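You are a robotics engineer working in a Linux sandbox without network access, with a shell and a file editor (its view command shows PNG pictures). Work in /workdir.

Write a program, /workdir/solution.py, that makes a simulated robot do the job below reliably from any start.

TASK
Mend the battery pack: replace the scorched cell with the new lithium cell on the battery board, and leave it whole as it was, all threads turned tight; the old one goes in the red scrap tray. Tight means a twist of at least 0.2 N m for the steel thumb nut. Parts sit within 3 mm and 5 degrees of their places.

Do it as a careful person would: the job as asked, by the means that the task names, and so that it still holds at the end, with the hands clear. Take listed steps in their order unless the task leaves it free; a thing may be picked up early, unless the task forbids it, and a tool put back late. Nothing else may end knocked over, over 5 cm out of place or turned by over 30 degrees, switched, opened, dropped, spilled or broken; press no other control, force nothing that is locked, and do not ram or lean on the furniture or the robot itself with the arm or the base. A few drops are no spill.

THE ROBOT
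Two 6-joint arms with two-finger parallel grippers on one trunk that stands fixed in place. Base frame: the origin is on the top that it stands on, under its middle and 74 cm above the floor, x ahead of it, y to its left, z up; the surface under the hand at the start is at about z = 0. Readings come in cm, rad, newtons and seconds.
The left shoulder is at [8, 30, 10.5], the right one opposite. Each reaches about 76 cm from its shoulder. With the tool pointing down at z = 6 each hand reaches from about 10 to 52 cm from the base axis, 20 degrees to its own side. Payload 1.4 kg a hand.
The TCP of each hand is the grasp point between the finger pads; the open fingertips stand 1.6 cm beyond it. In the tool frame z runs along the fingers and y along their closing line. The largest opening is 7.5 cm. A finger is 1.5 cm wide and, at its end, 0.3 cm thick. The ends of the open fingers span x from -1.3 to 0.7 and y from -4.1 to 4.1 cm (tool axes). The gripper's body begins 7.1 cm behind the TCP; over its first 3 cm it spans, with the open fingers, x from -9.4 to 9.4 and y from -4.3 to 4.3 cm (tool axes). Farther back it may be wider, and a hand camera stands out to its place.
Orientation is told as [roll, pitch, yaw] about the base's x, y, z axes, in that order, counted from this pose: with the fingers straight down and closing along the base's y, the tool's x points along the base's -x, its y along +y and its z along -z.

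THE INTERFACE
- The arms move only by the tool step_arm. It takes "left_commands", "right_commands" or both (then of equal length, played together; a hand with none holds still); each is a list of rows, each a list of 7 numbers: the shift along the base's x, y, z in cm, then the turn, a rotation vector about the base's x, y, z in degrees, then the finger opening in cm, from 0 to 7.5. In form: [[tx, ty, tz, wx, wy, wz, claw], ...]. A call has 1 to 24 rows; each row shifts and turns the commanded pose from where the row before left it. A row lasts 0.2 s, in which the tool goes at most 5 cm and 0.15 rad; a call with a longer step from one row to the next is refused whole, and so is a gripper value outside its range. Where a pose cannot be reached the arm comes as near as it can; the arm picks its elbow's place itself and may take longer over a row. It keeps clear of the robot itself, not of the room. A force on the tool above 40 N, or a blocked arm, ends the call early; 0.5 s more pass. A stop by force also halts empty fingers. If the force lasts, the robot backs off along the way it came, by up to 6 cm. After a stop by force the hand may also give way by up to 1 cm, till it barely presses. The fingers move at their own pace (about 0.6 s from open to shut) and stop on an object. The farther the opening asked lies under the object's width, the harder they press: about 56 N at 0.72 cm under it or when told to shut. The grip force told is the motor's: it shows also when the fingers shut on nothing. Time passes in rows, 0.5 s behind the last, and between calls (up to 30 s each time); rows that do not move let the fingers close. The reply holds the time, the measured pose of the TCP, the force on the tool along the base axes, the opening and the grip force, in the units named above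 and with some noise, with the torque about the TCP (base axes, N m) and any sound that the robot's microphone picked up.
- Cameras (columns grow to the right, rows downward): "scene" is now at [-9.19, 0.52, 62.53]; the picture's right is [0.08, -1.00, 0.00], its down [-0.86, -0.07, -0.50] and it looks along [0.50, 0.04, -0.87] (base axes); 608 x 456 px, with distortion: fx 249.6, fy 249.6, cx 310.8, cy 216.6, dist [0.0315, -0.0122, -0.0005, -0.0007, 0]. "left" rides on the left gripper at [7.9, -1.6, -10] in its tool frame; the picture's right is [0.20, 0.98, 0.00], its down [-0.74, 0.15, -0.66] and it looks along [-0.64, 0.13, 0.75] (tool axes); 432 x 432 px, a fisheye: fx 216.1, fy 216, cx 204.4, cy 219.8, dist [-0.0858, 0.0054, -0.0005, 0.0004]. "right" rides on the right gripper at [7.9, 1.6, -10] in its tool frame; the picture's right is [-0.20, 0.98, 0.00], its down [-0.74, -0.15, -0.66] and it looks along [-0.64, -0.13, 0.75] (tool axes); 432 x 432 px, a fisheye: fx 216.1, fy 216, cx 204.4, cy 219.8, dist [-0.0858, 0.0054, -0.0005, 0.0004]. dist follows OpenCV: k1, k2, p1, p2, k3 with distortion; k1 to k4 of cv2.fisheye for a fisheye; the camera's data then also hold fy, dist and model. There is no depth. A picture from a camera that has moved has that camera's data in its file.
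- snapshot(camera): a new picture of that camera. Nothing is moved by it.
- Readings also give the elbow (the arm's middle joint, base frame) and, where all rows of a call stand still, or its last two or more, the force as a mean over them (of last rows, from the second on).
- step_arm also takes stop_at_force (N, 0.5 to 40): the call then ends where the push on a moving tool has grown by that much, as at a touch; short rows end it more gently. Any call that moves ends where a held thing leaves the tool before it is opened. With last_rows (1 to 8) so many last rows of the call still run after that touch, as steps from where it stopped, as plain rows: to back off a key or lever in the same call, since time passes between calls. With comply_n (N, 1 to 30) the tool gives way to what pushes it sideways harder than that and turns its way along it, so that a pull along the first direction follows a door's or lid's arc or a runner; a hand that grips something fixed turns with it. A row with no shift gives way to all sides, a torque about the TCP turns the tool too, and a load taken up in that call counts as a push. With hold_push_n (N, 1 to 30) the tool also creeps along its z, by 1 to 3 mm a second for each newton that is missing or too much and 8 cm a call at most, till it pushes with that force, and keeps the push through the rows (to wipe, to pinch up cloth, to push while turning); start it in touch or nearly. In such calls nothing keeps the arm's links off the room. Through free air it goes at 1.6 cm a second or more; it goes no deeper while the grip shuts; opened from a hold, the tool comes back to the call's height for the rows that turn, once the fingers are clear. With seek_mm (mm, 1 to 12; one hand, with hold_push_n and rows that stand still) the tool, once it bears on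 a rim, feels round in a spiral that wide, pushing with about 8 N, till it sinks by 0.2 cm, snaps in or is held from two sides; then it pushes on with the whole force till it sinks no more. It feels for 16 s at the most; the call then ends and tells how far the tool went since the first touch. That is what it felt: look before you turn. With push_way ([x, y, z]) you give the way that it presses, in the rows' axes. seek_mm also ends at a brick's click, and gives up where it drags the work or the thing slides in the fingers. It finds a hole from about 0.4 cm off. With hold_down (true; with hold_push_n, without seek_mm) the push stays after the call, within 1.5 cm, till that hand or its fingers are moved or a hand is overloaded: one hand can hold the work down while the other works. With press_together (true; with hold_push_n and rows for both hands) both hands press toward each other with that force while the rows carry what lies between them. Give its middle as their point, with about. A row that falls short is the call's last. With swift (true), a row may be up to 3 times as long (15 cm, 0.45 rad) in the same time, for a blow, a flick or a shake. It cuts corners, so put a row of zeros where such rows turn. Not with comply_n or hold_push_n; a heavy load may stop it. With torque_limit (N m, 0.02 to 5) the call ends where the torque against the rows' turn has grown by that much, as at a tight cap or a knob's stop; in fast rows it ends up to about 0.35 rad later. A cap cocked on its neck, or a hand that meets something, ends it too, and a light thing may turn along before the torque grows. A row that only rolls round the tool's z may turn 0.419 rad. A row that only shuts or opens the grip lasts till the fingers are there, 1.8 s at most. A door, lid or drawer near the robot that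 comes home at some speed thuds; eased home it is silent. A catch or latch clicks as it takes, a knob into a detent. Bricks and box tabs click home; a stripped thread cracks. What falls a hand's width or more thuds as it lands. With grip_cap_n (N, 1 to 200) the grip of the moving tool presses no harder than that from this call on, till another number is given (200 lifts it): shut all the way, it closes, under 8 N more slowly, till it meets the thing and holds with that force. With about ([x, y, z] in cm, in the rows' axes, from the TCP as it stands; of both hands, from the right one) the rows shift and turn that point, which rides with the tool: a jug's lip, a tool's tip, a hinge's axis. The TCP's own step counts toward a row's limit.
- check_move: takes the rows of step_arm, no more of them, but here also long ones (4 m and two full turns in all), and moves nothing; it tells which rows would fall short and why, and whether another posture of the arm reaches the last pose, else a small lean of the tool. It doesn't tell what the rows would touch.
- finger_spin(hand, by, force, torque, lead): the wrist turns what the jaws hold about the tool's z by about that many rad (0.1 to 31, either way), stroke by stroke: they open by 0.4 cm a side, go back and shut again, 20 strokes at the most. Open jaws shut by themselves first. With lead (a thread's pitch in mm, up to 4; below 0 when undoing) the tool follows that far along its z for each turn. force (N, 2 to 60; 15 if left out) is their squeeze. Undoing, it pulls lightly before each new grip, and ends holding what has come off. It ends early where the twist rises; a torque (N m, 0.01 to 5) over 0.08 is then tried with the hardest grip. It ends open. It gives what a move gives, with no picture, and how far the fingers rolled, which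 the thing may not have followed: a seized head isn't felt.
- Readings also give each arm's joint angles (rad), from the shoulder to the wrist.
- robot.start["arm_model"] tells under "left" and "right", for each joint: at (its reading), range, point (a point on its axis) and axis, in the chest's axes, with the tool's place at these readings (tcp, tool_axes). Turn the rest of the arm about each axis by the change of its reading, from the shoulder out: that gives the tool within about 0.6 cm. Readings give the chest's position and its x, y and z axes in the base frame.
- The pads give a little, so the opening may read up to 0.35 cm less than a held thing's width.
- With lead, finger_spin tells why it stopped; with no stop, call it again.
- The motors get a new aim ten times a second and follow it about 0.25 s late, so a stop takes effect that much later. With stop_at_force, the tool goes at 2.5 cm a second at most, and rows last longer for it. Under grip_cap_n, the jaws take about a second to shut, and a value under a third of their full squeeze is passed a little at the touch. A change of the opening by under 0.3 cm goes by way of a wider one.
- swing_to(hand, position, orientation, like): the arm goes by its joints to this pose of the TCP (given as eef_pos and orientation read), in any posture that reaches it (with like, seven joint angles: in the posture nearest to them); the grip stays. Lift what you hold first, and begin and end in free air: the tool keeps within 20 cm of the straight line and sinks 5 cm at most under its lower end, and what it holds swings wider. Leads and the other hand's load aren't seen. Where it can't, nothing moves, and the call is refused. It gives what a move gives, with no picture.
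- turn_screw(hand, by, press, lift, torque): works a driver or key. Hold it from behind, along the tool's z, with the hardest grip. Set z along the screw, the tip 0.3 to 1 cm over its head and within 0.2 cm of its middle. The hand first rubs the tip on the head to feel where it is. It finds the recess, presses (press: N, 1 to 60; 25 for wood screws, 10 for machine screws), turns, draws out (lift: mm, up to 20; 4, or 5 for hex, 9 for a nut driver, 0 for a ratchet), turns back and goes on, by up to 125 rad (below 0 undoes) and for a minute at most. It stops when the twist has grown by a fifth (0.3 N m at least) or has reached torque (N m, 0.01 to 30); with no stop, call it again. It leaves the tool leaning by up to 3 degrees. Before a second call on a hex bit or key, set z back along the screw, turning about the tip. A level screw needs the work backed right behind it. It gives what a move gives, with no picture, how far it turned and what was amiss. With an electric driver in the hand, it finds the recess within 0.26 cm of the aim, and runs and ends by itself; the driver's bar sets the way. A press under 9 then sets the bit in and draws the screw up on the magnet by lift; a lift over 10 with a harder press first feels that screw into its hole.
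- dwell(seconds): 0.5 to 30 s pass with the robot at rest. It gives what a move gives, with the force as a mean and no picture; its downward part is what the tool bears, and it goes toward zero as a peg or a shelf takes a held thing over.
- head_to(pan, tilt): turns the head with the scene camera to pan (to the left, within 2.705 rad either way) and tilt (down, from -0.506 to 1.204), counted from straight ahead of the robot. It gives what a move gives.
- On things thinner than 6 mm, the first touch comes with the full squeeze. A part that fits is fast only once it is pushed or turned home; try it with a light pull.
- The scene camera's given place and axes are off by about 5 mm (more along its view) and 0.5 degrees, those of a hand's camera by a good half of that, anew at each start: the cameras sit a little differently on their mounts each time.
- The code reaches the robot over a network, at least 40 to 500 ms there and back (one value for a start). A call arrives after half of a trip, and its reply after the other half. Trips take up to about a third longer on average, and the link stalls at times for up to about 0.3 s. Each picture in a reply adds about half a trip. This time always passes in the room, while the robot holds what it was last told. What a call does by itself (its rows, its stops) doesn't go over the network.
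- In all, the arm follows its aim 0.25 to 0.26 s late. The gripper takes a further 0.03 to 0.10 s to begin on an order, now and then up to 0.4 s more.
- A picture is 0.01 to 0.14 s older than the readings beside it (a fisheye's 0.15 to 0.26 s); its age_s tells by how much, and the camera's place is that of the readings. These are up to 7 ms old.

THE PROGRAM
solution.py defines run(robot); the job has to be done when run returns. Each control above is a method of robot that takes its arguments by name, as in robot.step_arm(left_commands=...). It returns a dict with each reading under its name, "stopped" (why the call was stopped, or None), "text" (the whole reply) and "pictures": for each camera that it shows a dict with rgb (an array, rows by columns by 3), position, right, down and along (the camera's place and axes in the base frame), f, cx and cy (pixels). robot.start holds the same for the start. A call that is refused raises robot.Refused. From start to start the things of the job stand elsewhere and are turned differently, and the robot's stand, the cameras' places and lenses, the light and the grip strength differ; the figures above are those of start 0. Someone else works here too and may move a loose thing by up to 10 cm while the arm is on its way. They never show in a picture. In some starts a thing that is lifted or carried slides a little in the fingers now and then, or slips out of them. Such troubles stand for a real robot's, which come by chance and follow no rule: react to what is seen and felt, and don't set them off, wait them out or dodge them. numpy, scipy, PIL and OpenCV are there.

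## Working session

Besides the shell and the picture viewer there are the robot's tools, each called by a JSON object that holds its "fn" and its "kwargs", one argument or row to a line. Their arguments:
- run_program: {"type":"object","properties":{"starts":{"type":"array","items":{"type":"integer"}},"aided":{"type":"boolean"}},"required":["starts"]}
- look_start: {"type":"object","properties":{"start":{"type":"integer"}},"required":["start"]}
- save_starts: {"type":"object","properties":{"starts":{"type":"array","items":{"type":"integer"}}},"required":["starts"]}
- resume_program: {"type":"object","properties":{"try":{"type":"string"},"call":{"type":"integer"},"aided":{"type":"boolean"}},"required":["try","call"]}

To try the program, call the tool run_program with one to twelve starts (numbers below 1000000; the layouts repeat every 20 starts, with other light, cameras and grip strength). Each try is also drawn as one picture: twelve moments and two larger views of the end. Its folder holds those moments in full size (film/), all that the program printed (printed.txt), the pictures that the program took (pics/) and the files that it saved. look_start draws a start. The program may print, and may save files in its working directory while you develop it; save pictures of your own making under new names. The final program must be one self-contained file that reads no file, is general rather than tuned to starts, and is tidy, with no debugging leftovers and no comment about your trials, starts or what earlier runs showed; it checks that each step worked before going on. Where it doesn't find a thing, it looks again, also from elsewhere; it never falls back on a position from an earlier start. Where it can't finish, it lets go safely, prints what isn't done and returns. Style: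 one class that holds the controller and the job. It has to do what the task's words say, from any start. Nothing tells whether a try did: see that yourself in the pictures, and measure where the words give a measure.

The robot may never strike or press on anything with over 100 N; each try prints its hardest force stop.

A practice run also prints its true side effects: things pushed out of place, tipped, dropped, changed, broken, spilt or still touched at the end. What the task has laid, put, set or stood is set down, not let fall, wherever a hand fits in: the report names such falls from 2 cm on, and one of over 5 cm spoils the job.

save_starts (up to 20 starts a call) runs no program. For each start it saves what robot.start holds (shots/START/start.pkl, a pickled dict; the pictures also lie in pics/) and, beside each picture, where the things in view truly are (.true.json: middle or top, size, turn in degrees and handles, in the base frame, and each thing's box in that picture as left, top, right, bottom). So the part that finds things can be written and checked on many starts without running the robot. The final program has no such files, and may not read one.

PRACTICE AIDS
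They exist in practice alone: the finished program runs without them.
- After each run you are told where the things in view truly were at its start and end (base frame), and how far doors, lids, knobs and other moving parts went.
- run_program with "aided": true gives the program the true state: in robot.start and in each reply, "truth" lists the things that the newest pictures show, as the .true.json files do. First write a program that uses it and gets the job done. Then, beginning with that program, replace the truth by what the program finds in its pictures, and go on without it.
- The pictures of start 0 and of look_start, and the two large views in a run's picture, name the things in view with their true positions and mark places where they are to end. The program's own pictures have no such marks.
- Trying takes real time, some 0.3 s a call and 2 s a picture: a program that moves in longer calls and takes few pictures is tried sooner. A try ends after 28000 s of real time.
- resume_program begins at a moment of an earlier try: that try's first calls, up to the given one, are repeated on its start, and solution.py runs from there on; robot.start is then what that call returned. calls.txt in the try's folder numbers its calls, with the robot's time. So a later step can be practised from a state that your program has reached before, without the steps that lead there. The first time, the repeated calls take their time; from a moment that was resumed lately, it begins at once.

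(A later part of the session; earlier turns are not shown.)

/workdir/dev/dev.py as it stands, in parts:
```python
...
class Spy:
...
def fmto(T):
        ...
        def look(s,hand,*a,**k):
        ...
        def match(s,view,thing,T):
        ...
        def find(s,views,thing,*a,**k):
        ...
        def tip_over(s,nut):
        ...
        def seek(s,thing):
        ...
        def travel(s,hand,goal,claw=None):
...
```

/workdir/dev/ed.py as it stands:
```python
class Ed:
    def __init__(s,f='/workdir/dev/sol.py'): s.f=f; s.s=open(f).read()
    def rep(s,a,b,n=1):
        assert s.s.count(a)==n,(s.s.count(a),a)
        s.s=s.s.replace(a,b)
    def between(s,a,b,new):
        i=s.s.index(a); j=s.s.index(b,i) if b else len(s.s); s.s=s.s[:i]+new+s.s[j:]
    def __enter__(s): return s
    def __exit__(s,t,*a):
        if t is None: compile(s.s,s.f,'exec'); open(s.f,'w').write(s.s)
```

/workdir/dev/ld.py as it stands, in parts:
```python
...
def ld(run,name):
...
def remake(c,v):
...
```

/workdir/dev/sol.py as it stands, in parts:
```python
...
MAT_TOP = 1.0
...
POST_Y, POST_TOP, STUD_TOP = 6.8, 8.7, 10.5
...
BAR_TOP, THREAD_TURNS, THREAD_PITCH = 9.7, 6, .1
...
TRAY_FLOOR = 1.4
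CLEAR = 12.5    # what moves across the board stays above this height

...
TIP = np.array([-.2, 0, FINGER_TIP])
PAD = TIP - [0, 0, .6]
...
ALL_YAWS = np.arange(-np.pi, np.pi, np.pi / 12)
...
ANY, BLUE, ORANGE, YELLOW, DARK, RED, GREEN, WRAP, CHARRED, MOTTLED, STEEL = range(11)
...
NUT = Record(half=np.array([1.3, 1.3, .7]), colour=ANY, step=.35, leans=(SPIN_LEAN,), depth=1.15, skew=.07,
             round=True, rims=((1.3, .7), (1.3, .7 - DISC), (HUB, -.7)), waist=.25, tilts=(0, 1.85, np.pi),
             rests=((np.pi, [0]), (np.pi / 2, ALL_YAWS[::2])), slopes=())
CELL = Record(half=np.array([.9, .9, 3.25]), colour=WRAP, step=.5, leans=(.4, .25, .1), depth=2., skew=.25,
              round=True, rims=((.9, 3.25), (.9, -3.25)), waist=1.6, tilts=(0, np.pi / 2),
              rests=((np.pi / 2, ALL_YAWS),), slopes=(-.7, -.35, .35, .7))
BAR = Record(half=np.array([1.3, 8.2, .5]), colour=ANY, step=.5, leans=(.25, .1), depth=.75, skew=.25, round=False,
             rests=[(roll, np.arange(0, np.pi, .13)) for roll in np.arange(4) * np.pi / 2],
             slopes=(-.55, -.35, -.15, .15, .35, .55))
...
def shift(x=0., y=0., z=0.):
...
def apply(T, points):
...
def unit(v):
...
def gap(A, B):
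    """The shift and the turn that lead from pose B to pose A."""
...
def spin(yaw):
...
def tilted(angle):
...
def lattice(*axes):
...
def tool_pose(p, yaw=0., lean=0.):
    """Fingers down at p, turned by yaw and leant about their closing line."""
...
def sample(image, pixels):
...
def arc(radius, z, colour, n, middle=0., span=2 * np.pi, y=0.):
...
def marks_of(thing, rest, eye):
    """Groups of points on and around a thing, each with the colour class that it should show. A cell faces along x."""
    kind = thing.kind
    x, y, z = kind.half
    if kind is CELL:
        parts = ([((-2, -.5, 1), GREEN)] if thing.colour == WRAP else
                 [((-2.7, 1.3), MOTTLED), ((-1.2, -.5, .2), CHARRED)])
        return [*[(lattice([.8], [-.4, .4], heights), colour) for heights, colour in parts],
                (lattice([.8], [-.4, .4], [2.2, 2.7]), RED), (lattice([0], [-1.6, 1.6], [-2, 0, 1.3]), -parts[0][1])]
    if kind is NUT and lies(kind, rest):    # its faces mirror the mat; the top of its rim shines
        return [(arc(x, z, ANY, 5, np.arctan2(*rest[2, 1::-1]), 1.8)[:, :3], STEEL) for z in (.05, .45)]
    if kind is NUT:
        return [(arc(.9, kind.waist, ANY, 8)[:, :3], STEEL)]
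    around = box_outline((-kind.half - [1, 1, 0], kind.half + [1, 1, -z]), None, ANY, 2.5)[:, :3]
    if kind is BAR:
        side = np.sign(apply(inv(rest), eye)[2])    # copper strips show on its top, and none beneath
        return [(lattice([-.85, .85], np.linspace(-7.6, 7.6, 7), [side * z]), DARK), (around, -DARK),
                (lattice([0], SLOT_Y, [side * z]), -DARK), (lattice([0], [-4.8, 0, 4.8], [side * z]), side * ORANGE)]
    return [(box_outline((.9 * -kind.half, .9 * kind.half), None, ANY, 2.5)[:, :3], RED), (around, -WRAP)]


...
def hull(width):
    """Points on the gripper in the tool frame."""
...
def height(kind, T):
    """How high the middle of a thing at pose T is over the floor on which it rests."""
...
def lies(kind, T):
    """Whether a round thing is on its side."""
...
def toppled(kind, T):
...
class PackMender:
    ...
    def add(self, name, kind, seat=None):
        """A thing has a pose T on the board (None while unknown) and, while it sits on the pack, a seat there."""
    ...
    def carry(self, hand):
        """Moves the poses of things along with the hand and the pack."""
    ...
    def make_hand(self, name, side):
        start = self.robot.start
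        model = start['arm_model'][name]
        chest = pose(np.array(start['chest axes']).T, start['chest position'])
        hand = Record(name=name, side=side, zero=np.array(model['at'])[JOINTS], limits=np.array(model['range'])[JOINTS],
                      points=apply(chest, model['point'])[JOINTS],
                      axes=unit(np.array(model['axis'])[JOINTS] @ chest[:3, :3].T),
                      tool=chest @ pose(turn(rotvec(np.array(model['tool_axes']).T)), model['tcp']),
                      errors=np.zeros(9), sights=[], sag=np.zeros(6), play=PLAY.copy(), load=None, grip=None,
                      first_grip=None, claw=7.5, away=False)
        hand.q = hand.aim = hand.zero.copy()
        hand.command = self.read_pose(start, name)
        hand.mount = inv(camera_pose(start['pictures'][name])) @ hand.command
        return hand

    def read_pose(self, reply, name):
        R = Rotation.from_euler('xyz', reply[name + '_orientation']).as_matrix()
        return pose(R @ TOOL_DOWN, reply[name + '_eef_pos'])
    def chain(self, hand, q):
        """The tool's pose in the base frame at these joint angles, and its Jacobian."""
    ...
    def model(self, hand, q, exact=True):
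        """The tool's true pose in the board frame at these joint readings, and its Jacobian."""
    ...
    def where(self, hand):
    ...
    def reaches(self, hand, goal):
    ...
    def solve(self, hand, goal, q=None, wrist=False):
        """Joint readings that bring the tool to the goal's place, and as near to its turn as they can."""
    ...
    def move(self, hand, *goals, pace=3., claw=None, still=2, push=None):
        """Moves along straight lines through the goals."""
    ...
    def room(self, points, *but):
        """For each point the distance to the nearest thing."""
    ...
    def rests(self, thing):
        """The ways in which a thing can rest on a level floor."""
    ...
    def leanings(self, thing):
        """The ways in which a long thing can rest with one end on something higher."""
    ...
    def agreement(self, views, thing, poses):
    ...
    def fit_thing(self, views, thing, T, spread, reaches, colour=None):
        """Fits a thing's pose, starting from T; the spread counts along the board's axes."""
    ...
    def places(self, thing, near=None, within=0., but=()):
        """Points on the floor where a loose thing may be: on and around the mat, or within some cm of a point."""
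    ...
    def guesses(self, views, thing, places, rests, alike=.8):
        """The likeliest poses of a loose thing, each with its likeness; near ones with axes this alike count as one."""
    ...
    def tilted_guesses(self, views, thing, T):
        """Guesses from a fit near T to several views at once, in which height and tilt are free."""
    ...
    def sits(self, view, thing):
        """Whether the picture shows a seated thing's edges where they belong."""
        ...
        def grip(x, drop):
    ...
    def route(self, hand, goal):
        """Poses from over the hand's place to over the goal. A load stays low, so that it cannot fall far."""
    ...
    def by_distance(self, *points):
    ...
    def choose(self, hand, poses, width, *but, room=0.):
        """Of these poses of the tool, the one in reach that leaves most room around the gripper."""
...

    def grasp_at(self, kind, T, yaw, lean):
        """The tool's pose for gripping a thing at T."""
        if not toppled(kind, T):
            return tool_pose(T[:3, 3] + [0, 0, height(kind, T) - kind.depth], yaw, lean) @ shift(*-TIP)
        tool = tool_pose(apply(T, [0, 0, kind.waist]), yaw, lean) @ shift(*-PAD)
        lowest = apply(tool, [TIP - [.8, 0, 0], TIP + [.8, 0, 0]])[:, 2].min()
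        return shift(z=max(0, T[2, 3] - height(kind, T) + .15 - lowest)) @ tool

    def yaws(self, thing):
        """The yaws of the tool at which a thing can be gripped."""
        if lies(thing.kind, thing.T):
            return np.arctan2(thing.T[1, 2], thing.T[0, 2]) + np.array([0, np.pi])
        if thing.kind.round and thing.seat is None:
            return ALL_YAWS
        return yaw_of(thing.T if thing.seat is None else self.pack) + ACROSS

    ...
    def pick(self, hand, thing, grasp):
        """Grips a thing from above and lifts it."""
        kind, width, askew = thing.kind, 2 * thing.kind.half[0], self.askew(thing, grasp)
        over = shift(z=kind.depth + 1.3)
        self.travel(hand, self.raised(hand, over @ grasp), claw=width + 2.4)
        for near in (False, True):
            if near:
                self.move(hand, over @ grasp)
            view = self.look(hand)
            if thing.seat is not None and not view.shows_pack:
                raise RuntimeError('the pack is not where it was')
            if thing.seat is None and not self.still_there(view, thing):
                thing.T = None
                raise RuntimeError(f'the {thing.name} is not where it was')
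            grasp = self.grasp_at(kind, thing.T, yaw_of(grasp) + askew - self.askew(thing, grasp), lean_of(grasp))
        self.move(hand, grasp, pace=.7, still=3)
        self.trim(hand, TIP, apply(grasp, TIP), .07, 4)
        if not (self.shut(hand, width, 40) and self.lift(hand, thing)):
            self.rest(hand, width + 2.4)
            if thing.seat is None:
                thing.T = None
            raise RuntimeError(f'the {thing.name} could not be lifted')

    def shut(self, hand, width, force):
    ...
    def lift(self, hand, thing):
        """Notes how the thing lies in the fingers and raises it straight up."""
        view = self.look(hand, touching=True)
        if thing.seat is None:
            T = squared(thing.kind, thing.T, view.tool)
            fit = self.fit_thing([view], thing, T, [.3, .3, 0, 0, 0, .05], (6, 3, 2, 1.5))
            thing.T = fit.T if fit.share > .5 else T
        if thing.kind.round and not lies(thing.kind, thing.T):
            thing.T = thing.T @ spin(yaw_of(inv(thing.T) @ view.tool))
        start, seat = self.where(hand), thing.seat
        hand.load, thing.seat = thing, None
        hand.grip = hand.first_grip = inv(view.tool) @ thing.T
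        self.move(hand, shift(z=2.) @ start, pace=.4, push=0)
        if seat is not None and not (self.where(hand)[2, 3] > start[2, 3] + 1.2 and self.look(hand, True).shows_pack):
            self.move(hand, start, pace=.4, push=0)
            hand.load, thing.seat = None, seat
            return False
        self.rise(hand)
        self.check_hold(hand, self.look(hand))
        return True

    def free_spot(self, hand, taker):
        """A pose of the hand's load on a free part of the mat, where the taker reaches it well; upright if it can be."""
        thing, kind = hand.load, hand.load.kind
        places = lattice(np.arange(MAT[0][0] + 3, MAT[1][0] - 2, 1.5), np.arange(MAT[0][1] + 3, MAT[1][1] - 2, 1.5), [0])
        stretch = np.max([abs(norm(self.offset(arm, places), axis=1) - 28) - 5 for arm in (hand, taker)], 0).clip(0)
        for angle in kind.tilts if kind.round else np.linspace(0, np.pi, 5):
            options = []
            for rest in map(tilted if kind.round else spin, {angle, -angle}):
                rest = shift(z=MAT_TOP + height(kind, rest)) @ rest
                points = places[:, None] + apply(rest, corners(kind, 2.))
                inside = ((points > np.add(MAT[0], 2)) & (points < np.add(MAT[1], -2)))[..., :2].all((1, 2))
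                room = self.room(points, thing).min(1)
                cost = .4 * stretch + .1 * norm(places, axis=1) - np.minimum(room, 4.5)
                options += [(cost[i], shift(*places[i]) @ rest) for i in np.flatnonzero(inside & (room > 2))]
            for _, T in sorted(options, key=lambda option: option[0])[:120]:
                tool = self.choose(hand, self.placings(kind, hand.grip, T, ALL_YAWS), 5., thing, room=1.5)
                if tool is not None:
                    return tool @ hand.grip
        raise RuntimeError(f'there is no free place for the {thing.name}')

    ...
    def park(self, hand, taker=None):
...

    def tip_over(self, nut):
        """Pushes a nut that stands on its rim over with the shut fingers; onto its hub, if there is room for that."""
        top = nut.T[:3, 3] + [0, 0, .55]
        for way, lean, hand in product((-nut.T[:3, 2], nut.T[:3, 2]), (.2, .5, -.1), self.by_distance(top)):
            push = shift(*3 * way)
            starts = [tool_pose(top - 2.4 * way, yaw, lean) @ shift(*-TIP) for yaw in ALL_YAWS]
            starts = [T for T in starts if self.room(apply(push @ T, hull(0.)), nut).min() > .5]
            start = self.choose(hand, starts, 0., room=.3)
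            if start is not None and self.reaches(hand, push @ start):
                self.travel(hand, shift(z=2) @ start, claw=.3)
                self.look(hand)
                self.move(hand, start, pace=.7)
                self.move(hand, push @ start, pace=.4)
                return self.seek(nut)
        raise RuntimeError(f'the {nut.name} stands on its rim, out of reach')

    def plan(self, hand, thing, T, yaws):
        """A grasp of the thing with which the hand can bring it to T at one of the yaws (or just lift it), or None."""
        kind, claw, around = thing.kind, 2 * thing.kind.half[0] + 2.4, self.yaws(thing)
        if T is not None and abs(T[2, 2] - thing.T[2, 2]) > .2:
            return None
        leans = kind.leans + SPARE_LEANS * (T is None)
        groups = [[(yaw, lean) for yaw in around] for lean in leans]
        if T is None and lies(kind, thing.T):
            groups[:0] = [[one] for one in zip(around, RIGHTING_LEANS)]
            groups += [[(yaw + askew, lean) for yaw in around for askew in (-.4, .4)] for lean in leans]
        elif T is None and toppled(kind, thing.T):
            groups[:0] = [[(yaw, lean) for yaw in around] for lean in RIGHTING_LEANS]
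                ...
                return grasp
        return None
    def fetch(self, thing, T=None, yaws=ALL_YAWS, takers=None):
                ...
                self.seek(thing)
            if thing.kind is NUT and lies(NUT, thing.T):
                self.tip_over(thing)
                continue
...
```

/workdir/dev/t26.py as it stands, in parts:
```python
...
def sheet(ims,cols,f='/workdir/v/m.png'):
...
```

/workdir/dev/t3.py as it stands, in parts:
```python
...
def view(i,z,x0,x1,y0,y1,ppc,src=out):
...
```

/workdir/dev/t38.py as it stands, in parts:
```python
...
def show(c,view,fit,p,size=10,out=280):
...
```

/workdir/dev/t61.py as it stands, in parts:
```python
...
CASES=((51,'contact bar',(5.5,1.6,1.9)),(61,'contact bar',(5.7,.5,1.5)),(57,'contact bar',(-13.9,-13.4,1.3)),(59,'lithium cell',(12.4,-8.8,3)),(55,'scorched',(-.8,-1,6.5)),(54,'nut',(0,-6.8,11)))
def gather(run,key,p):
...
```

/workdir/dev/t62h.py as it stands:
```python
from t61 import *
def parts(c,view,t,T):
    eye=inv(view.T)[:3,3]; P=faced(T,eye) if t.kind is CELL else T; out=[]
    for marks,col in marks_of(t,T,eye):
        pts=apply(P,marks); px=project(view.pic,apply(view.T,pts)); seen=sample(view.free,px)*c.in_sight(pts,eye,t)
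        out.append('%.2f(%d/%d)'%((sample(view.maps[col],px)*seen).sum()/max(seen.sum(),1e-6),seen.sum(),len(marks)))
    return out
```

```bash
cd /workdir/dev; cat > t67.py <<'E'
from t62h import *
ims=[]
for ci,ks,hint in ((0,(154,152),None),(0,(160,152),None),(3,(184,191),None),(3,(191,176),None)):
    n,key,p=CASES[ci]; p=np.array(p); c,t,out=gather('028_start%d'%n,key,p); vs=[]
    for k in ks:
        v=[o[1] for o in out if o[0]==k][0]; h,view=remake(c,v); vs.append(view)
    t.T=None; print('==',n,ks)
    g=c.guesses(vs,t,c.places(t,p,2.5),c.rests(t)); places=c.places(t,p,4.); places=np.vstack([places, places[places[:, 2] > MAT_TOP] * [1, 1, 0] + [0, 0, MAT_TOP]])
    g2=c.guesses(vs,t,places,c.leanings(t),.97)
    for s,T in g[:4]+[(0,shift(*p))]*(ci==0)+g2[:4]:
        r=c.tilted_guesses(vs,t,T); print('  %.2f'%s,fmto(T),'->',fmto(r[0][1]),[round(float(a),2) for a,_ in r],[parts(c,v,t,r[0][1]) for v in vs][0],[round(c.match(v,t,r[0][1]).merit,2) for v in vs])
    for v in vs: ims.append(show(c,v,c.match(v,t,r[0][1]),p,20 if ci==0 else 10,350))
sheet(ims,4)
E
python3 t67.py | cut -c1-260
```

```text
== 51 (154, 152)
  0.33 [6.  1.5 1.5] tilt [0. 0.] yaw 0.0 -> [5.68 1.6  1.6 ] tilt [11.7  1.9] yaw -0.7 [0.27, -0.1] ['0.97(8/14)', '0.96(8/16)', '1.00(3/4)', '0.97(1/3)'] [np.float64(0.8), np.float64(0.72)]
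  0.31 [7.5 2.  2.3] tilt [57.3  0. ] yaw 0.0 -> [7.05 1.72 2.84] tilt [57.3 -0.2] FLIP yaw -107.6 [0.21, -0.1] ['0.48(13/14)', '0.61(14/16)', '0.93(4/4)', '1.00(3/3)'] [np.float64(0.38), np.float64(0.36)]
  0.30 [7.5 0.5 1.5] tilt [0. 0.] FLIP yaw 180.0 -> [5.73 1.56 1.55] tilt [-13.4  -0.8] FLIP yaw -179.4 [-0.1, 0.29] ['0.97(8/14)', '0.86(10/16)', '1.00(3/4)', '0.03(1/3)'] [np.float64(0.77), np.float64(0.77)]
  0.29 [7.5 3.  1.5] tilt [0. 0.] FLIP yaw 180.0 -> [6.37 1.95 0.69] tilt [-15.7  -1.2] FLIP yaw 179.9 [-0.1, -0.1] ['0.97(8/14)', '0.90(8/16)', '0.42(4/4)', '0.30(2/3)'] [np.float64(0.64), np.float64(0.72)]
  0.00 [5.5 1.6 1.9] tilt [0. 0.] yaw 0.0 -> [5.7  1.62 1.56] tilt [12.3 -0.4] yaw 1.8 [0.3, -0.1] ['0.97(8/14)', '0.86(10/16)', '0.99(3/4)', '0.97(1/3)'] [np.float64(0.72), np.float64(0.72)]
  0.42 [4.   1.5  6.26] tilt [-12.  -27.4] FLIP yaw -23.6 -> [3.42 1.62 5.91] tilt [-27.3 -22.8] FLIP yaw -27.2 [-0.1, -0.1] ['0.41(11/14)', '0.78(12/16)', '0.35(4/4)', '0.86(3/3)'] [np.float64(0.2), np.float64(0.28)]
  0.42 [ 4.5  -1.    5.71] tilt [-12.  -27.4] FLIP yaw -23.6 -> [ 3.45 -0.84  5.34] tilt [-28.6 -17.1] FLIP yaw -27.6 [-0.1, -0.1] ['0.41(9/14)', '0.74(10/16)', '0.37(4/4)', '0.79(3/3)'] [np.float64(0.33), np.float64(0.3)]
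  0.40 [5.5  1.   4.28] tilt [-5.1 19. ] FLIP yaw -165.1 -> [4.57 1.19 3.33] tilt [-19.8   7.8] FLIP yaw -166.7 [-0.1, -0.1] ['0.97(9/14)', '0.85(11/16)', '0.22(4/4)', '0.53(3/3)'] [np.float64(0.58), np.float64(0.68)]
  0.39 [ 4.   -1.    6.26] tilt [-14.9  26. ] FLIP yaw -150.2 -> [ 3.63 -1.02  5.63] tilt [-43.    1.2] FLIP yaw -151.9 [-0.1, -0.1] ['0.59(14/14)', '0.38(11/16)', '0.18(4/4)', '1.00(3/3)'] [np.float64(0.34), np.float64(0.31)]
== 51 (160, 152)
  0.26 [7.5 2.  1.5] tilt [0. 0.] FLIP yaw 180.0 -> [5.57 1.54 1.77] tilt [-14.8  -0. ] FLIP yaw -178.6 [-0.1, 0.55] ['0.95(13/14)', '0.93(14/16)', '0.99(4/4)', '0.16(3/3)'] [np.float64(0.96), np.float64(0.88)]
  0.25 [7.5 1.5 2.3] tilt [57.3  0. ] yaw 0.0 -> [6.89 1.62 0.56] tilt [54.1  1.1] yaw -0.8 [-0.1, -0.1] ['0.36(12/14)', '0.11(13/16)', '0.76(4/4)', '1.00(3/3)'] [np.float64(0.58), np.float64(0.67)]
  0.00 [5.5 1.6 1.9] tilt [0. 0.] yaw 0.0 -> [5.56 1.58 1.73] tilt [12.3  0.1] yaw 1.3 [0.54, -0.1] ['0.96(13/14)', '0.93(14/16)', '0.98(4/4)', '0.83(3/3)'] [np.float64(0.73), np.float64(0.79)]
  0.29 [4.   2.5  6.26] tilt [ -8.3 -28.8] FLIP yaw -16.1 -> [4.26 1.42 5.2 ] tilt [-23.2 -26. ] FLIP yaw -24.0 [-0.1, -0.1] ['0.56(14/14)', '0.95(13/16)', '0.67(4/4)', '0.96(3/3)'] [np.float64(0.38), np.float64(0.26)]
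  0.29 [3.5  2.5  5.71] tilt [-27.8 -11.1] FLIP yaw -68.3 -> [3.53 1.68 4.73] tilt [-41.5  -7.5] FLIP yaw -75.4 [-0.1, -0.1] ['0.43(14/14)', '0.51(13/16)', '0.46(4/4)', '1.00(2/3)'] [np.float64(0.31), np.float64(0.41)]
  0.27 [ 4.   -1.5   6.26] tilt [ -8.3 -28.8] FLIP yaw -16.1 -> [ 3.41 -1.83  6.  ] tilt [-18.8 -29.7] FLIP yaw -26.6 [-0.1, -0.1] ['0.50(14/14)', '0.72(13/16)', '0.69(4/4)', '1.00(3/3)'] [np.float64(0.29), np.float64(0.23)]
  0.26 [ 5.   -1.5   4.28] tilt [ -0.4 -19.6] FLIP yaw -1.2 -> [ 4.79 -1.77  4.12] tilt [-17.2 -19.3] FLIP yaw -13.1 [-0.1, -0.1] ['0.61(14/14)', '0.89(16/16)', '0.88(4/4)', '0.90(3/3)'] [np.float64(0.4), np.float64(0.24)]
== 59 (184, 191)
  0.45 [12.5 -8.5  1.9] tilt [57.3  0. ] yaw 0.0 -> [12.29 -8.69  2.91] tilt [54.2  0. ] FLIP yaw -179.5 [0.85] ['1.00(6/6)', '0.98(4/4)', '1.00(6/6)'] [np.float64(0.62), np.float64(0.55)]
  0.89 [12.5  -8.5   2.96] tilt [53.8  0. ] FLIP yaw -180.0 -> [13.21 -8.71  2.54] tilt [48.1  0.7] FLIP yaw 169.0 [0.36] ['0.75(6/6)', '1.00(4/4)', '1.00(6/6)'] [np.float64(0.59), np.float64(0.55)]
  0.58 [12.5  -9.    2.96] tilt [52.  13.9] FLIP yaw -165.0 -> [13.26 -8.7   2.52] tilt [48.   1.1] FLIP yaw -158.0 [0.35] ['0.71(6/6)', '1.00(4/4)', '1.00(6/6)'] [np.float64(0.58), np.float64(0.55)]
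  0.46 [12.5  -8.5   3.78] tilt [43.8  0. ] FLIP yaw -180.0 -> [13.2  -8.71  2.56] tilt [48.3  0.8] FLIP yaw 173.0 [0.37] ['0.75(6/6)', '1.00(4/4)', '1.00(6/6)'] [np.float64(0.59), np.float64(0.54)]
  0.46 [12.5  -8.    2.96] tilt [ 52.  -13.9] FLIP yaw 165.0 -> [12.24 -8.72  3.02] tilt [53.4  0.7] FLIP yaw 131.2 [0.83] ['1.00(6/6)', '0.94(4/4)', '1.00(6/6)'] [np.float64(0.67), np.float64(0.5)]
== 59 (191, 176)
  0.51 [12.5  -8.5   2.96] tilt [53.8  0. ] FLIP yaw -180.0 -> [12.02 -8.78  3.17] tilt [53.8  0.1] FLIP yaw -177.9 [0.42] ['0.99(6/6)', '0.89(4/4)', '1.00(6/6)'] [np.float64(0.5), np.float64(0.42)]
  0.39 [11.   -9.    4.36] tilt [53.8  0. ] FLIP yaw -180.0 -> [11.9  -8.78  3.23] tilt [54.3 -0.4] FLIP yaw -179.1 [0.38] ['0.99(6/6)', '0.86(4/4)', '1.00(6/6)'] [np.float64(0.51), np.float64(0.43)]
  0.27 [12.5  -8.    2.96] tilt [ 52.  -13.9] FLIP yaw 165.0 -> [11.96 -8.77  3.18] tilt [54.3 -0.4] FLIP yaw 140.3 [0.39] ['0.99(6/6)', '0.88(4/4)', '1.00(6/6)'] [np.float64(0.52), np.float64(0.46)]
```

View /workdir/v/m.png

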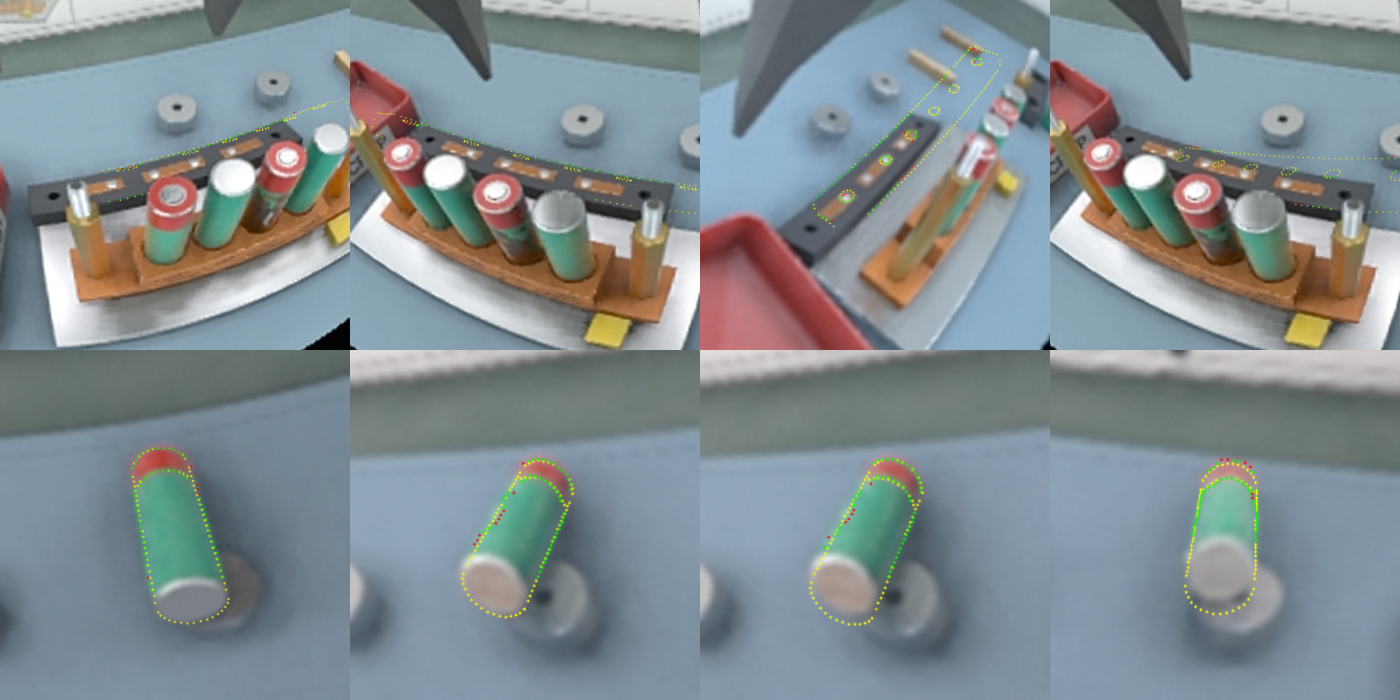

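```bash
cd /workdir/dev; cat > e20.py <<'E'
from ed import Ed
with Ed() as e:
    e.rep("rows.append(arc(radius, z, colour, 16, facing + np.pi, 2 * (np.pi - side) - .2))","rows.append(arc(radius, z, colour if z > 0 else ANY, 16, facing + np.pi, 2 * (np.pi - side) - .2))")
    e.rep('''    """The silhouette of a cylinder about z from eye."""''','''    """The silhouette of a cylinder about z from eye. The colour does not hold for its lower face."""''')
    e.rep('''            score[hopeful] *= (sample(view.maps[colour], pixels) * seen).sum(1) / seen.sum(1).clip(.7 * len(marks))
''','''            enough = len(marks) * (.33 if thing.kind is BAR else .7)
            score[hopeful] *= (sample(view.maps[colour], pixels) * seen).sum(1) / seen.sum(1).clip(enough)
''')
    e.between('    def tilted_guesses(self','    def find(self','''    def tilted_guesses(self, views, thing, T):
        """Guesses from fits near T to several views at once, in which height and tilt are free."""
        colour, tilts = (DARK, (0, np.pi)) if thing.kind is BAR else (thing.colour, (0,))
        T = self.fit_thing(views, thing, T, [1, 1, 1, .3, .3, .15], (14, 11, 8, 5), colour).T
        poses = [self.fit_thing(views, thing, T @ tilted(tilt), [.5] * 3 + [.15] * 3, (5, 4, 3, 2)).T for tilt in tilts]
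        return [(self.agreement(views, thing, T[None])[0] - .1, T) for T in poses]

''')
E
python3 e20.py;  python3 t61.py 51 61 57 59 55 | cut -c1-220; python3 t67.py | cut -c1-260 | grep -v "\[-0.1, -0.1\]"
```

```text
== 51 contact bar [5.5 1.6 1.9] -88.0 14
   166 left 41 hint ('[5.64 0.71 1.5 ] tilt [ 0. -0.] FLIP yaw -178.9', np.float64(0.9)) 8.1
   162 right 33 hint ('[-3.16  0.38  2.05] tilt [-0. -0.] FLIP yaw -179.6', np.float64(8.7)) 7.2
   160 left 31 hint ('[5.58 3.55 1.5 ] tilt [ 0. -0.] FLIP yaw -178.8', np.float64(2.0)) 7.4
   158 left 37 hint None 8.1
   156 right 26 hint None 7.7
   154 right 23 hint ('[5.58 3.91 1.5 ] tilt [-0. -0.] FLIP yaw -178.9', np.float64(2.3)) 7.7
   152 right 24 hint ('[5.55 4.21 1.5 ] tilt [ 0. -0.] FLIP yaw -178.7', np.float64(2.6)) 7.2
   150 right 29 hint None 7.5
   148 None 75 hint ('[0.   0.63 9.2 ] tilt [ 0. -0.] FLIP yaw -179.2', np.float64(5.6)) 8.6
   examine 154 152 ('[5.44 1.56 1.95] tilt [13.8 -1. ] yaw 2.7', array([-0.06, -0.04,  0.05])) [(38, 0.23), (67, 0.35), (73, 0.5), (64, 0.42), (31, 0.2), (30, 0.18), (40, 0.33), (41, 0.29)] 9.2
   examine 152 156 None [(67, 0.35), (14, 0.39), (29, 0.18), (19, 0.34)] 7.7
== 61 contact bar [5.7 0.5 1.5] -91.0 180
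   375 right 31 hint ('[5.63 0.57 1.5 ] tilt [0. 0.] FLIP yaw 178.5', np.float64(0.1)) 6.7
   373 right 39 hint ('[-0.31 -2.71  9.2 ] tilt [0. 0.] FLIP yaw -108.5', np.float64(6.8)) 8.0
   371 left 32 hint ('[5.74 0.6  1.5 ] tilt [-0. -0.] FLIP yaw 178.4', np.float64(0.1)) 7.5
   369 left 39 hint ('[5.01 1.08 2.05] tilt [-0.  0.] FLIP yaw 177.6', np.float64(0.9)) 8.1
   367 left 28 hint ('[5.66 0.63 1.5 ] tilt [ 0. -0.] FLIP yaw 178.5', np.float64(0.1)) 7.6
   365 left 25 hint ('[5.68 0.64 1.5 ] tilt [0. 0.] FLIP yaw 178.5', np.float64(0.1)) 7.2
   363 right 25 hint ('[5.69 0.51 1.5 ] tilt [0. 0.] FLIP yaw 178.6', np.float64(0.0)) 7.3
   361 right 30 hint None 7.8
   359 None 75 hint ('[5.46 0.53 2.3 ] tilt [57.3 -2. ] FLIP yaw -153.0', np.float64(0.2)) 7.9
   examine 365 363 ('[5.68 0.64 1.5 ] tilt [0. 0.] FLIP yaw 178.5', array([-0.02,  0.14, -0.  ])) [(104, 0.44), (107, 0.45), (135, 0.97), (135, 0.96), (89, 0.66), (92, 0.62), (115, 0.59), (70, 0.36)] 9.1
== 57 contact bar [-13.9 -13.4   1.3] 166.0 6
   114 right 21 hint ('[ 5.47 18.06  4.3 ] tilt [-0.  0.] FLIP yaw 146.5', np.float64(36.9)) 8.0
   110 left 44 hint None 8.3
   100 None 70 hint ('[-11.64 -13.94   1.5 ] tilt [0. 0.] FLIP yaw -105.5', np.float64(2.3)) 8.2
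== 59 lithium cell [12.4 -8.8  3. ] -83.0 112
   193 left 51 hint ('[ 14.3 -11.2   1.9] tilt [29.9 48.9] yaw 134.4', np.float64(3.1)) 0.6
   191 right 25 hint ('[12.41 -8.07  1.9 ] tilt [ 56.3 -10.8] yaw -15.7', np.float64(0.7)) 0.5
   187 left 40 hint ('[ 13.92 -10.38   1.9 ] tilt [34.3 45.9] yaw 114.5', np.float64(2.2)) 0.6
   184 right 20 hint ('[12.38 -8.62  1.9 ] tilt [57.3 -1.8] yaw 176.3', np.float64(0.2)) 0.5
   182 left 48 hint ('[ 15.02 -10.45   1.9 ] tilt [10.  56.4] yaw -101.0', np.float64(3.1)) 0.6
   180 right 30 hint ('[-0.74  2.93  6.65] tilt [-0. -0.] yaw 0.5', np.float64(17.6)) 0.5
   176 right 26 hint None 0.5
   174 right 33 hint None 0.5
   172 None 78 hint None 0.5
   examine 184 191 ('[12.38 -8.71  3.  ] tilt [52.9 -0.1] FLIP yaw -143.9', array([-0.02,  0.09,  0.  ])) [(17, 0.22), (10, 0.14), (34, 0.49), (27, 0.4), (73, 0.81), (60, 0.67), (70, 0.78), (62, 0.7)] 1.1
   examine 191 176 None [(10, 0.14), (9, 0.13), (59, 0.66), (58, 0.64), (58, 0.64), (56, 0.62), (59, 0.66), (56, 0.62)] 0.7
== 55 scorched [-0.7 -1.   5.5] -84.0 0
   303 right 25 hint None 0.4
   301 right 27 hint None 0.4
   296 None 69 hint None 0.4
   243 right 22 hint None 0.5
   241 right 24 hint None 0.5
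   239 right 26 hint None 0.5
   185 right 30 hint None 0.5
   183 right 31 hint None 0.5
   181 right 33 hint None 0.4
   173 right 31 hint None 0.5
   169 left 33 hint ('[ 6.75 18.53  1.9 ] tilt [-57.3   0.6] yaw -83.4', np.float64(20.9)) 0.5
   167 left 22 hint ('[ 6.97 19.37  1.9 ] tilt [-57.3  -1.7] yaw 47.2', np.float64(21.8)) 0.5
   165 left 19 hint None 0.4
   163 right 17 hint None 0.4
   161 right 21 hint None 0.4
   examine 163 165 ('[-0.68 -0.9   5.45] tilt [0. 0.] yaw 7.7', array([ 0.02,  0.1 , -0.05])) [(46, 0.96), (34, 0.87)] 0.5
   examine 165 161 ('[-0.6  -0.86  5.45] tilt [0. 0.] yaw 7.7', array([ 0.1 ,  0.14, -0.05])) [(34, 0.87), (61, 0.9)] 0.6
   examine 161 167 ('[-0.6  -0.86  5.45] tilt [0. 0.] yaw 7.7', array([ 0.1 ,  0.14, -0.05])) [(61, 0.9), (30, 0.79)] 0.7
== 51 (154, 152)
  0.54 [6.  4.  1.5] tilt [-0.  0.] FLIP yaw -1.2 -> [6.07 3.7  0.97] tilt [-12.3  -0.5] FLIP yaw 0.9 [0.33, -0.1] ['0.97(7/14)', '0.96(6/16)', '0.98(2/4)', '1.00(3/3)'] [np.float64(0.68), np.float64(0.51)]
  0.50 [6.  1.5 1.5] tilt [0. 0.] yaw 0.0 -> [5.68 1.61 1.59] tilt [12.7  1.3] yaw -0.1 [0.73, -0.1] ['0.97(8/14)', '0.85(9/16)', '1.00(3/4)', '0.97(1/3)'] [np.float64(0.77), np.float64(0.71)]
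  0.00 [5.5 1.6 1.9] tilt [0. 0.] yaw 0.0 -> [5.53 1.61 1.81] tilt [12.8 -0.1] yaw 1.5 [0.73, -0.1] ['0.97(8/14)', '0.85(9/16)', '1.00(3/4)', '0.97(1/3)'] [np.float64(0.81), np.float64(0.8)]
  0.54 [5.   4.   2.72] tilt [-1.1  8.5] FLIP yaw -172.6 -> [5.15 3.88 2.35] tilt [-15.8   4.3] FLIP yaw -173.1 [0.54, -0.1] ['0.92(7/14)', '0.77(9/16)', '0.97(2/4)', '1.00(3/3)'] [np.float64(0.72), np.float64(0.66)]
  0.49 [5.   1.5  2.72] tilt [ 1.1 -8.5] yaw 7.4 -> [5.5  1.61 1.85] tilt [12.7 -0.3] yaw 1.7 [0.73, -0.1] ['0.97(8/14)', '0.85(9/16)', '1.00(3/4)', '0.97(1/3)'] [np.float64(0.83), np.float64(0.79)]
  0.45 [ 4.5  -1.    5.71] tilt [-12.  -27.4] FLIP yaw -23.6 -> [ 3.52 -0.96  5.12] tilt [-24.1 -19.6] FLIP yaw -26.6 [0.07, -0.1] ['0.65(8/14)', '0.88(9/16)', '0.39(4/4)', '0.70(2/3)'] [np.float64(0.47), np.float64(0.5)]
== 51 (160, 152)
  0.32 [6.  1.5 1.5] tilt [0. 0.] yaw 0.0 -> [5.57 1.59 1.7 ] tilt [11.5  0.4] yaw 1.0 [0.69, -0.1] ['0.96(13/14)', '0.93(14/16)', '0.97(4/4)', '0.82(3/3)'] [np.float64(0.65), np.float64(0.76)]
  0.00 [5.5 1.6 1.9] tilt [0. 0.] yaw 0.0 -> [5.56 1.6  1.78] tilt [13.6 -0. ] yaw 1.5 [0.7, -0.1] ['0.96(13/14)', '0.93(14/16)', '0.99(4/4)', '0.83(3/3)'] [np.float64(0.73), np.float64(0.79)]
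  0.30 [5.   4.   2.72] tilt [-1.1  8.5] FLIP yaw -172.6 -> [5.5  3.95 1.81] tilt [-14.7   0.8] FLIP yaw -177.8 [0.54, -0.1] ['0.97(13/14)', '0.83(13/16)', '0.75(4/4)', '1.00(3/3)'] [np.float64(0.78), np.float64(0.68)]
  0.29 [4.   2.5  6.26] tilt [ -8.3 -28.8] FLIP yaw -16.1 -> [3.91 1.32 5.46] tilt [-22.4 -28.5] FLIP yaw -27.5 [0.17, -0.1] ['0.56(14/14)', '0.88(13/16)', '0.81(4/4)', '1.00(3/3)'] [np.float64(0.33), np.float64(0.29)]
== 59 (184, 191)
  0.45 [12.5 -8.5  1.9] tilt [57.3  0. ] yaw 0.0 -> [12.36 -8.7   3.  ] tilt [52.9  0. ] FLIP yaw -179.6 [0.84] ['1.00(6/6)', '0.99(4/4)', '1.00(6/6)'] [np.float64(0.81), np.float64(0.67)]
  0.89 [12.5  -8.5   2.96] tilt [53.8  0. ] FLIP yaw -180.0 -> [12.37 -8.7   2.96] tilt [53.  0.] FLIP yaw -179.8 [0.84] ['1.00(6/6)', '0.99(4/4)', '1.00(6/6)'] [np.float64(0.78), np.float64(0.7)]
  0.58 [12.5  -9.    2.96] tilt [52.  13.9] FLIP yaw -165.0 -> [12.35 -8.7   3.  ] tilt [52.9  0.1] FLIP yaw -143.8 [0.85] ['1.00(6/6)', '0.99(4/4)', '1.00(6/6)'] [np.float64(0.82), np.float64(0.67)]
  0.46 [12.5  -8.5   3.78] tilt [43.8  0. ] FLIP yaw -180.0 -> [13.28 -8.7   2.51] tilt [47.9  1. ] FLIP yaw 177.9 [0.33] ['0.69(6/6)', '1.00(4/4)', '1.00(6/6)'] [np.float64(0.63), np.float64(0.57)]
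  0.46 [12.5  -8.    2.96] tilt [ 52.  -13.9] FLIP yaw 165.0 -> [12.36 -8.7   2.99] tilt [52.9 -0. ] FLIP yaw 143.9 [0.84] ['1.00(6/6)', '0.99(4/4)', '1.00(6/6)'] [np.float64(0.8), np.float64(0.69)]
== 59 (191, 176)
  0.51 [12.5  -8.5   2.96] tilt [53.8  0. ] FLIP yaw -180.0 -> [12.1  -8.79  3.2 ] tilt [52.5  0.4] FLIP yaw -169.0 [0.31] ['0.98(6/6)', '0.83(4/4)', '1.00(6/6)'] [np.float64(0.66), np.float64(0.64)]
  0.39 [11.   -9.    4.36] tilt [53.8  0. ] FLIP yaw -180.0 -> [12.09 -8.79  3.21] tilt [52.5  0.4] FLIP yaw -172.0 [0.3] ['0.98(6/6)', '0.83(4/4)', '1.00(6/6)'] [np.float64(0.64), np.float64(0.62)]
  0.27 [12.5  -8.    2.96] tilt [ 52.  -13.9] FLIP yaw 165.0 -> [12.09 -8.79  3.21] tilt [52.5  0.4] FLIP yaw 156.4 [0.32] ['0.98(6/6)', '0.84(4/4)', '1.00(6/6)'] [np.float64(0.66), np.float64(0.62)]
```

```bash
cd /workdir/dev; cat > e21.py <<'E'
from ed import Ed
with Ed() as e:
    e.rep('''        side = np.sign(apply(inv(rest), eye)[2])    # copper strips show on its top, and none beneath
''','''        side = np.sign(apply(inv(rest), eye)[2])    # copper strips show on its top, and none beneath
        middle = lattice([0], np.linspace(-4.8, 4.8, 3 if side > 0 else 5), [side * z])
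''')
    e.rep("(lattice([0], [-4.8, 0, 4.8], [side * z]), side * ORANGE)]","(middle, side * ORANGE)]")
    e.between('    def grasp_at(self','    def yaws(self','''    def grasp_at(self, kind, T, yaw, lean):
        """The tool's pose for gripping a thing at T."""
        if toppled(kind, T):
            tool = tool_pose(apply(T, [0, 0, kind.waist]), yaw, lean) @ shift(*-PAD)
        else:
            tool = tool_pose(T[:3, 3] + [0, 0, kind.half[2] - kind.depth], yaw, lean) @ shift(*-TIP)
        lowest = apply(tool, [TIP - [.8, 0, 0], TIP + [.8, 0, 0]])[:, 2].min() - T[2, 3] + height(kind, T)
        least = .5 if T[2, 3] > BAR_TOP else .15    # the fingertips must not catch the bar beneath a nut
        return shift(z=max(0, least - lowest) * kind.round) @ tool

''')
    e.rep('''            if thing.seat is not None and not view.shows_pack:
                raise RuntimeError('the pack is not where it was')
''','''            if thing.seat is not None and not (view.shows_pack and self.sits(view, thing)):
                seat, thing.seat = thing.seat, None
                view = self.look(hand)
                if not view.shows_pack:
                    thing.seat = seat
                    raise RuntimeError('the pack is not where it was')
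''')
    e.rep('''        if seat is not None and not (self.where(hand)[2, 3] > start[2, 3] + 1.2 and self.look(hand, True).shows_pack):
''','''        if on_pack and not (self.where(hand)[2, 3] > start[2, 3] + 1.2 and self.look(hand, True).shows_pack):
''')
    e.rep('''        start, seat = self.where(hand), thing.seat
''','''        start, seat, on_pack = self.where(hand), thing.seat, thing.seat is not None or thing.T[2, 3] > POST_TOP
''')
    e.rep('''            for rest in map(tilted if kind.round else spin, {angle, -angle}):
                rest = shift(z=MAT_TOP + height(kind, rest)) @ rest
''','''            for way in {angle, -angle}:
                rest = tilted(way) if kind.round else spin(way) @ tilted(np.pi * (hand.grip[2, 2] > 0))
                rest = shift(z=MAT_TOP + height(kind, rest)) @ rest
''')
    e.between('    def tip_over(self','    def plan(self','''    def tip_over(self, thing):
        """Pushes a nut or bar that stands on its edge over with the shut fingers; right way up, if there is room."""
        top, axis = thing.T[:3, 3] + [0, 0, .55], unit(thing.T[:3, 2] * [1, 1, 0])
        for way, lean, hand in product((-axis, axis), (.2, .5, -.1), self.by_distance(top)):
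            push = shift(*3 * way)
            starts = [tool_pose(top - 2.4 * way, yaw, lean) @ shift(*-TIP) for yaw in ALL_YAWS]
            starts = [T for T in starts if self.room(apply(push @ T, hull(0.)), thing).min() > .5]
            start = self.choose(hand, starts, 0., room=.3)
            if start is not None and self.reaches(hand, push @ start):
                self.travel(hand, shift(z=2) @ start, claw=.3)
                self.look(hand)
                self.move(hand, start, pace=.7)
                self.move(hand, push @ start, pace=.4)
                return self.seek(thing)
        raise RuntimeError(f'the {thing.name} stands on its edge, out of reach')

    def hand_over(self, giver):
        """Turns the held bar over by passing it to the other hand, which faces the first; returns that hand."""
        bar, taker, back = giver.load, self.hands[giver is self.hands[0]], shift(z=-7)
        self.travel(giver, tool_pose(apply(inv(self.board), MEETING), -giver.side * np.pi / 2, np.pi / 2))
        self.carry(giver)
        tips = apply(bar.T, [0, -4.5 * np.sign(bar.T[2, 1]), -.9])
        grasp = tool_pose(tips, -taker.side * np.pi / 2, np.pi / 2) @ shift(*-TIP)
        taker.away = True
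        self.move(taker, *self.route(taker, grasp @ back), claw=7.5)
        self.move(taker, grasp, pace=1., still=3)
        if self.shut(taker, 2 * BAR.half[0], 40):
            giver.load, taker.load, taker.grip = None, bar, inv(self.where(taker)) @ bar.T
        empty = giver if giver.load is None else taker
        self.rest(empty, 7.5)
        self.move(empty, self.where(empty) @ back, pace=1.5)
        return taker if empty is giver else giver

''')
    e.rep('''CLEAR = 12.5 ''','''MEETING = (27, 0, 25)    # where the hands pass a thing, in the base frame
CLEAR = 12.5 ''')
    e.rep("if T is not None and abs(T[2, 2] - thing.T[2, 2]) > .2:","if T is not None and abs(T[2, 2] - thing.T[2, 2]) > .01:")
    e.rep('''            if thing.kind is NUT and lies(NUT, thing.T):
                self.tip_over(thing)''','''            if thing.kind is not CELL and abs(thing.T[2, 2]) < .5:
                self.tip_over(thing)''')
    e.rep('''                return hand
            self.park(hand, (takers''','''                return hand
            if thing.kind is BAR and thing.T[2, 2] < 0:
                hand = self.hand_over(hand)
            self.park(hand, (takers''')
E
python3 e21.py; cat > t68.py <<'E'
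from t25 import *
LOG[0]=open(os.devnull,'w')
for run in ('028_start61','028_start52','028_start58','028_start60'):
    c=ld(run,'take_off_contactbar'); print(run,c.board[:3,3])
    for h in c.hands:
        h.q=h.zero.copy()
        for dz,dy in ((0,0),(-4.5,0),(-4.5,7)):
            G=tool_pose(apply(inv(c.board),np.add(MEETING,[0,dy*h.side,dz])),-h.side*np.pi/2,np.pi/2)
            q=c.solve(h,G); print('  ',h.name,c.reaches(h,G),q,gap(G,c.model(h,q)[0]),gap(c.model(h,q)[0],inv(c.board)@c.chain(h,q)[0]))
    print(h.limits.T)
E
python3 t68.py
```

```text
028_start61 [27.72 -2.82  0.  ]
   left True [ 0.56 -0.3   2.38 -0.43  0.56  0.04] [-0. -0. -0. -0.  0. -0.] [-0.7   0.12  1.54 -0.04 -0.1   0.  ]
   left True [ 0.56 -0.23  2.52 -0.64  0.56  0.04] [ 0. -0. -0. -0.  0. -0.] [-0.63  0.07  1.51 -0.04 -0.1   0.  ]
   left True [ 0.29 -0.35  2.6  -0.6   0.3   0.04] [ 0. -0. -0. -0.  0. -0.] [-0.73  0.24  1.22 -0.02 -0.11  0.  ]
   right True [ 0.56 -0.39  2.42 -0.47  0.54  0.  ] [ 0. -0.  0.  0.  0.  0.] [ 1.02  0.51 -0.24 -0.01  0.   -0.01]
   right True [ 0.56 -0.32  2.57 -0.68  0.54  0.  ] [ 0. -0.  0.  0.  0.  0.] [ 1.07  0.54 -0.26 -0.01  0.   -0.01]
   right True [ 0.28 -0.47  2.65 -0.62  0.26  0.  ] [ 0. -0.  0.  0.  0.  0.] [ 1.2   0.52 -0.21 -0.    0.01 -0.01]
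[[-2.58 -1.54  0.03 -1.54  0.03 -2.06]
 [ 3.02  2.06  3.05  1.54  3.11  2.06]]
028_start52 [31.62 -8.59  0.  ]
   left True [ 0.54 -0.31  2.37 -0.46  0.55 -0.06] [ 0. -0. -0. -0.  0. -0.] [-1.42 -0.27  0.51 -0.02  0.04 -0.01]
   left True [ 0.54 -0.24  2.51 -0.67  0.55 -0.06] [ 0. -0. -0. -0.  0. -0.] [-1.39 -0.29  0.51 -0.02  0.04 -0.01]
   left True [ 0.27 -0.37  2.6  -0.63  0.28 -0.06] [ 0. -0. -0. -0.  0. -0.] [-1.45 -0.28  0.37 -0.01  0.03 -0.01]
   right True [ 0.57 -0.34  2.39 -0.5   0.56  0.02] [ 0. -0.  0.  0.  0.  0.] [ 0.03 -0.26 -0.32 -0.01 -0.01 -0.01]
   right True [ 0.57 -0.27  2.53 -0.71  0.56  0.02] [0. 0. 0. 0. 0. 0.] [ 0.03 -0.26 -0.34 -0.01 -0.01 -0.01]
   right True [ 0.3  -0.41  2.62 -0.66  0.3   0.02] [ 0.  0. -0.  0.  0.  0.] [ 0.04 -0.28 -0.24 -0.01 -0.01 -0.01]
[[-2.58 -1.54  0.03 -1.54  0.03 -2.06]
 [ 3.02  2.06  3.05  1.54  3.11  2.06]]
028_start58 [26.87  1.92  0.  ]
   left True [ 0.58 -0.35  2.39 -0.49  0.57 -0.11] [ 0. -0.  0. -0.  0. -0.] [-0.33  0.32 -0.55  0.01  0.13  0.02]
   left True [ 0.58 -0.28  2.53 -0.7   0.57 -0.11] [ 0. -0. -0. -0.  0. -0.] [-0.33  0.32 -0.55  0.01  0.13  0.02]
   left True [ 0.31 -0.42  2.62 -0.64  0.3  -0.11] [ 0. -0. -0. -0.  0. -0.] [-0.37  0.31 -0.47  0.01  0.13  0.02]
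   right True [ 0.53 -0.31  2.37 -0.46  0.5  -0.07] [ 0. -0. -0.  0.  0.  0.] [-1.    0.43  0.34  0.01  0.04 -0.02]
   right True [ 0.53 -0.24  2.51 -0.67  0.5  -0.07] [ 0. -0. -0.  0.  0.  0.] [-1.04  0.41  0.37  0.01  0.04 -0.02]
   right True [ 0.27 -0.37  2.59 -0.62  0.24 -0.07] [ 0. -0. -0.  0.  0.  0.] [-0.83  0.42  0.24  0.01  0.04 -0.02]
[[-2.58 -1.54  0.03 -1.54  0.03 -2.06]
 [ 3.02  2.06  3.05  1.54  3.11  2.06]]
028_start60 [31.89  2.46  0.  ]
   left True [ 0.62 -0.37  2.39 -0.51  0.63 -0.03] [ 0. -0. -0. -0.  0. -0.] [ 0.54  1.1  -1.4   0.03  0.07 -0.  ]
   left True [ 0.62 -0.3   2.53 -0.72  0.63 -0.03] [ 0. -0. -0. -0.  0. -0.] [ 0.49  1.13 -1.37  0.03  0.07 -0.  ]
   left True [ 0.35 -0.45  2.62 -0.65  0.36 -0.03] [ 0. -0. -0. -0.  0. -0.] [ 0.32  1.   -1.19  0.02  0.08 -0.  ]
   right True [ 0.5  -0.34  2.39 -0.46  0.47  0.03] [ 0. -0. -0.  0.  0.  0.] [-0.21  1.28  0.47  0.01 -0.05 -0.03]
   right True [ 0.5  -0.26  2.53 -0.67  0.47  0.03] [ 0. -0. -0.  0.  0.  0.] [-0.19  1.3   0.45  0.01 -0.05 -0.03]
   right True [ 0.23 -0.39  2.61 -0.63  0.2   0.03] [ 0. -0. -0.  0.  0.  0.] [-0.07  1.24  0.35  0.01 -0.05 -0.03]
[[-2.58 -1.54  0.03 -1.54  0.03 -2.06]
 [ 3.02  2.06  3.05  1.54  3.11  2.06]]
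```

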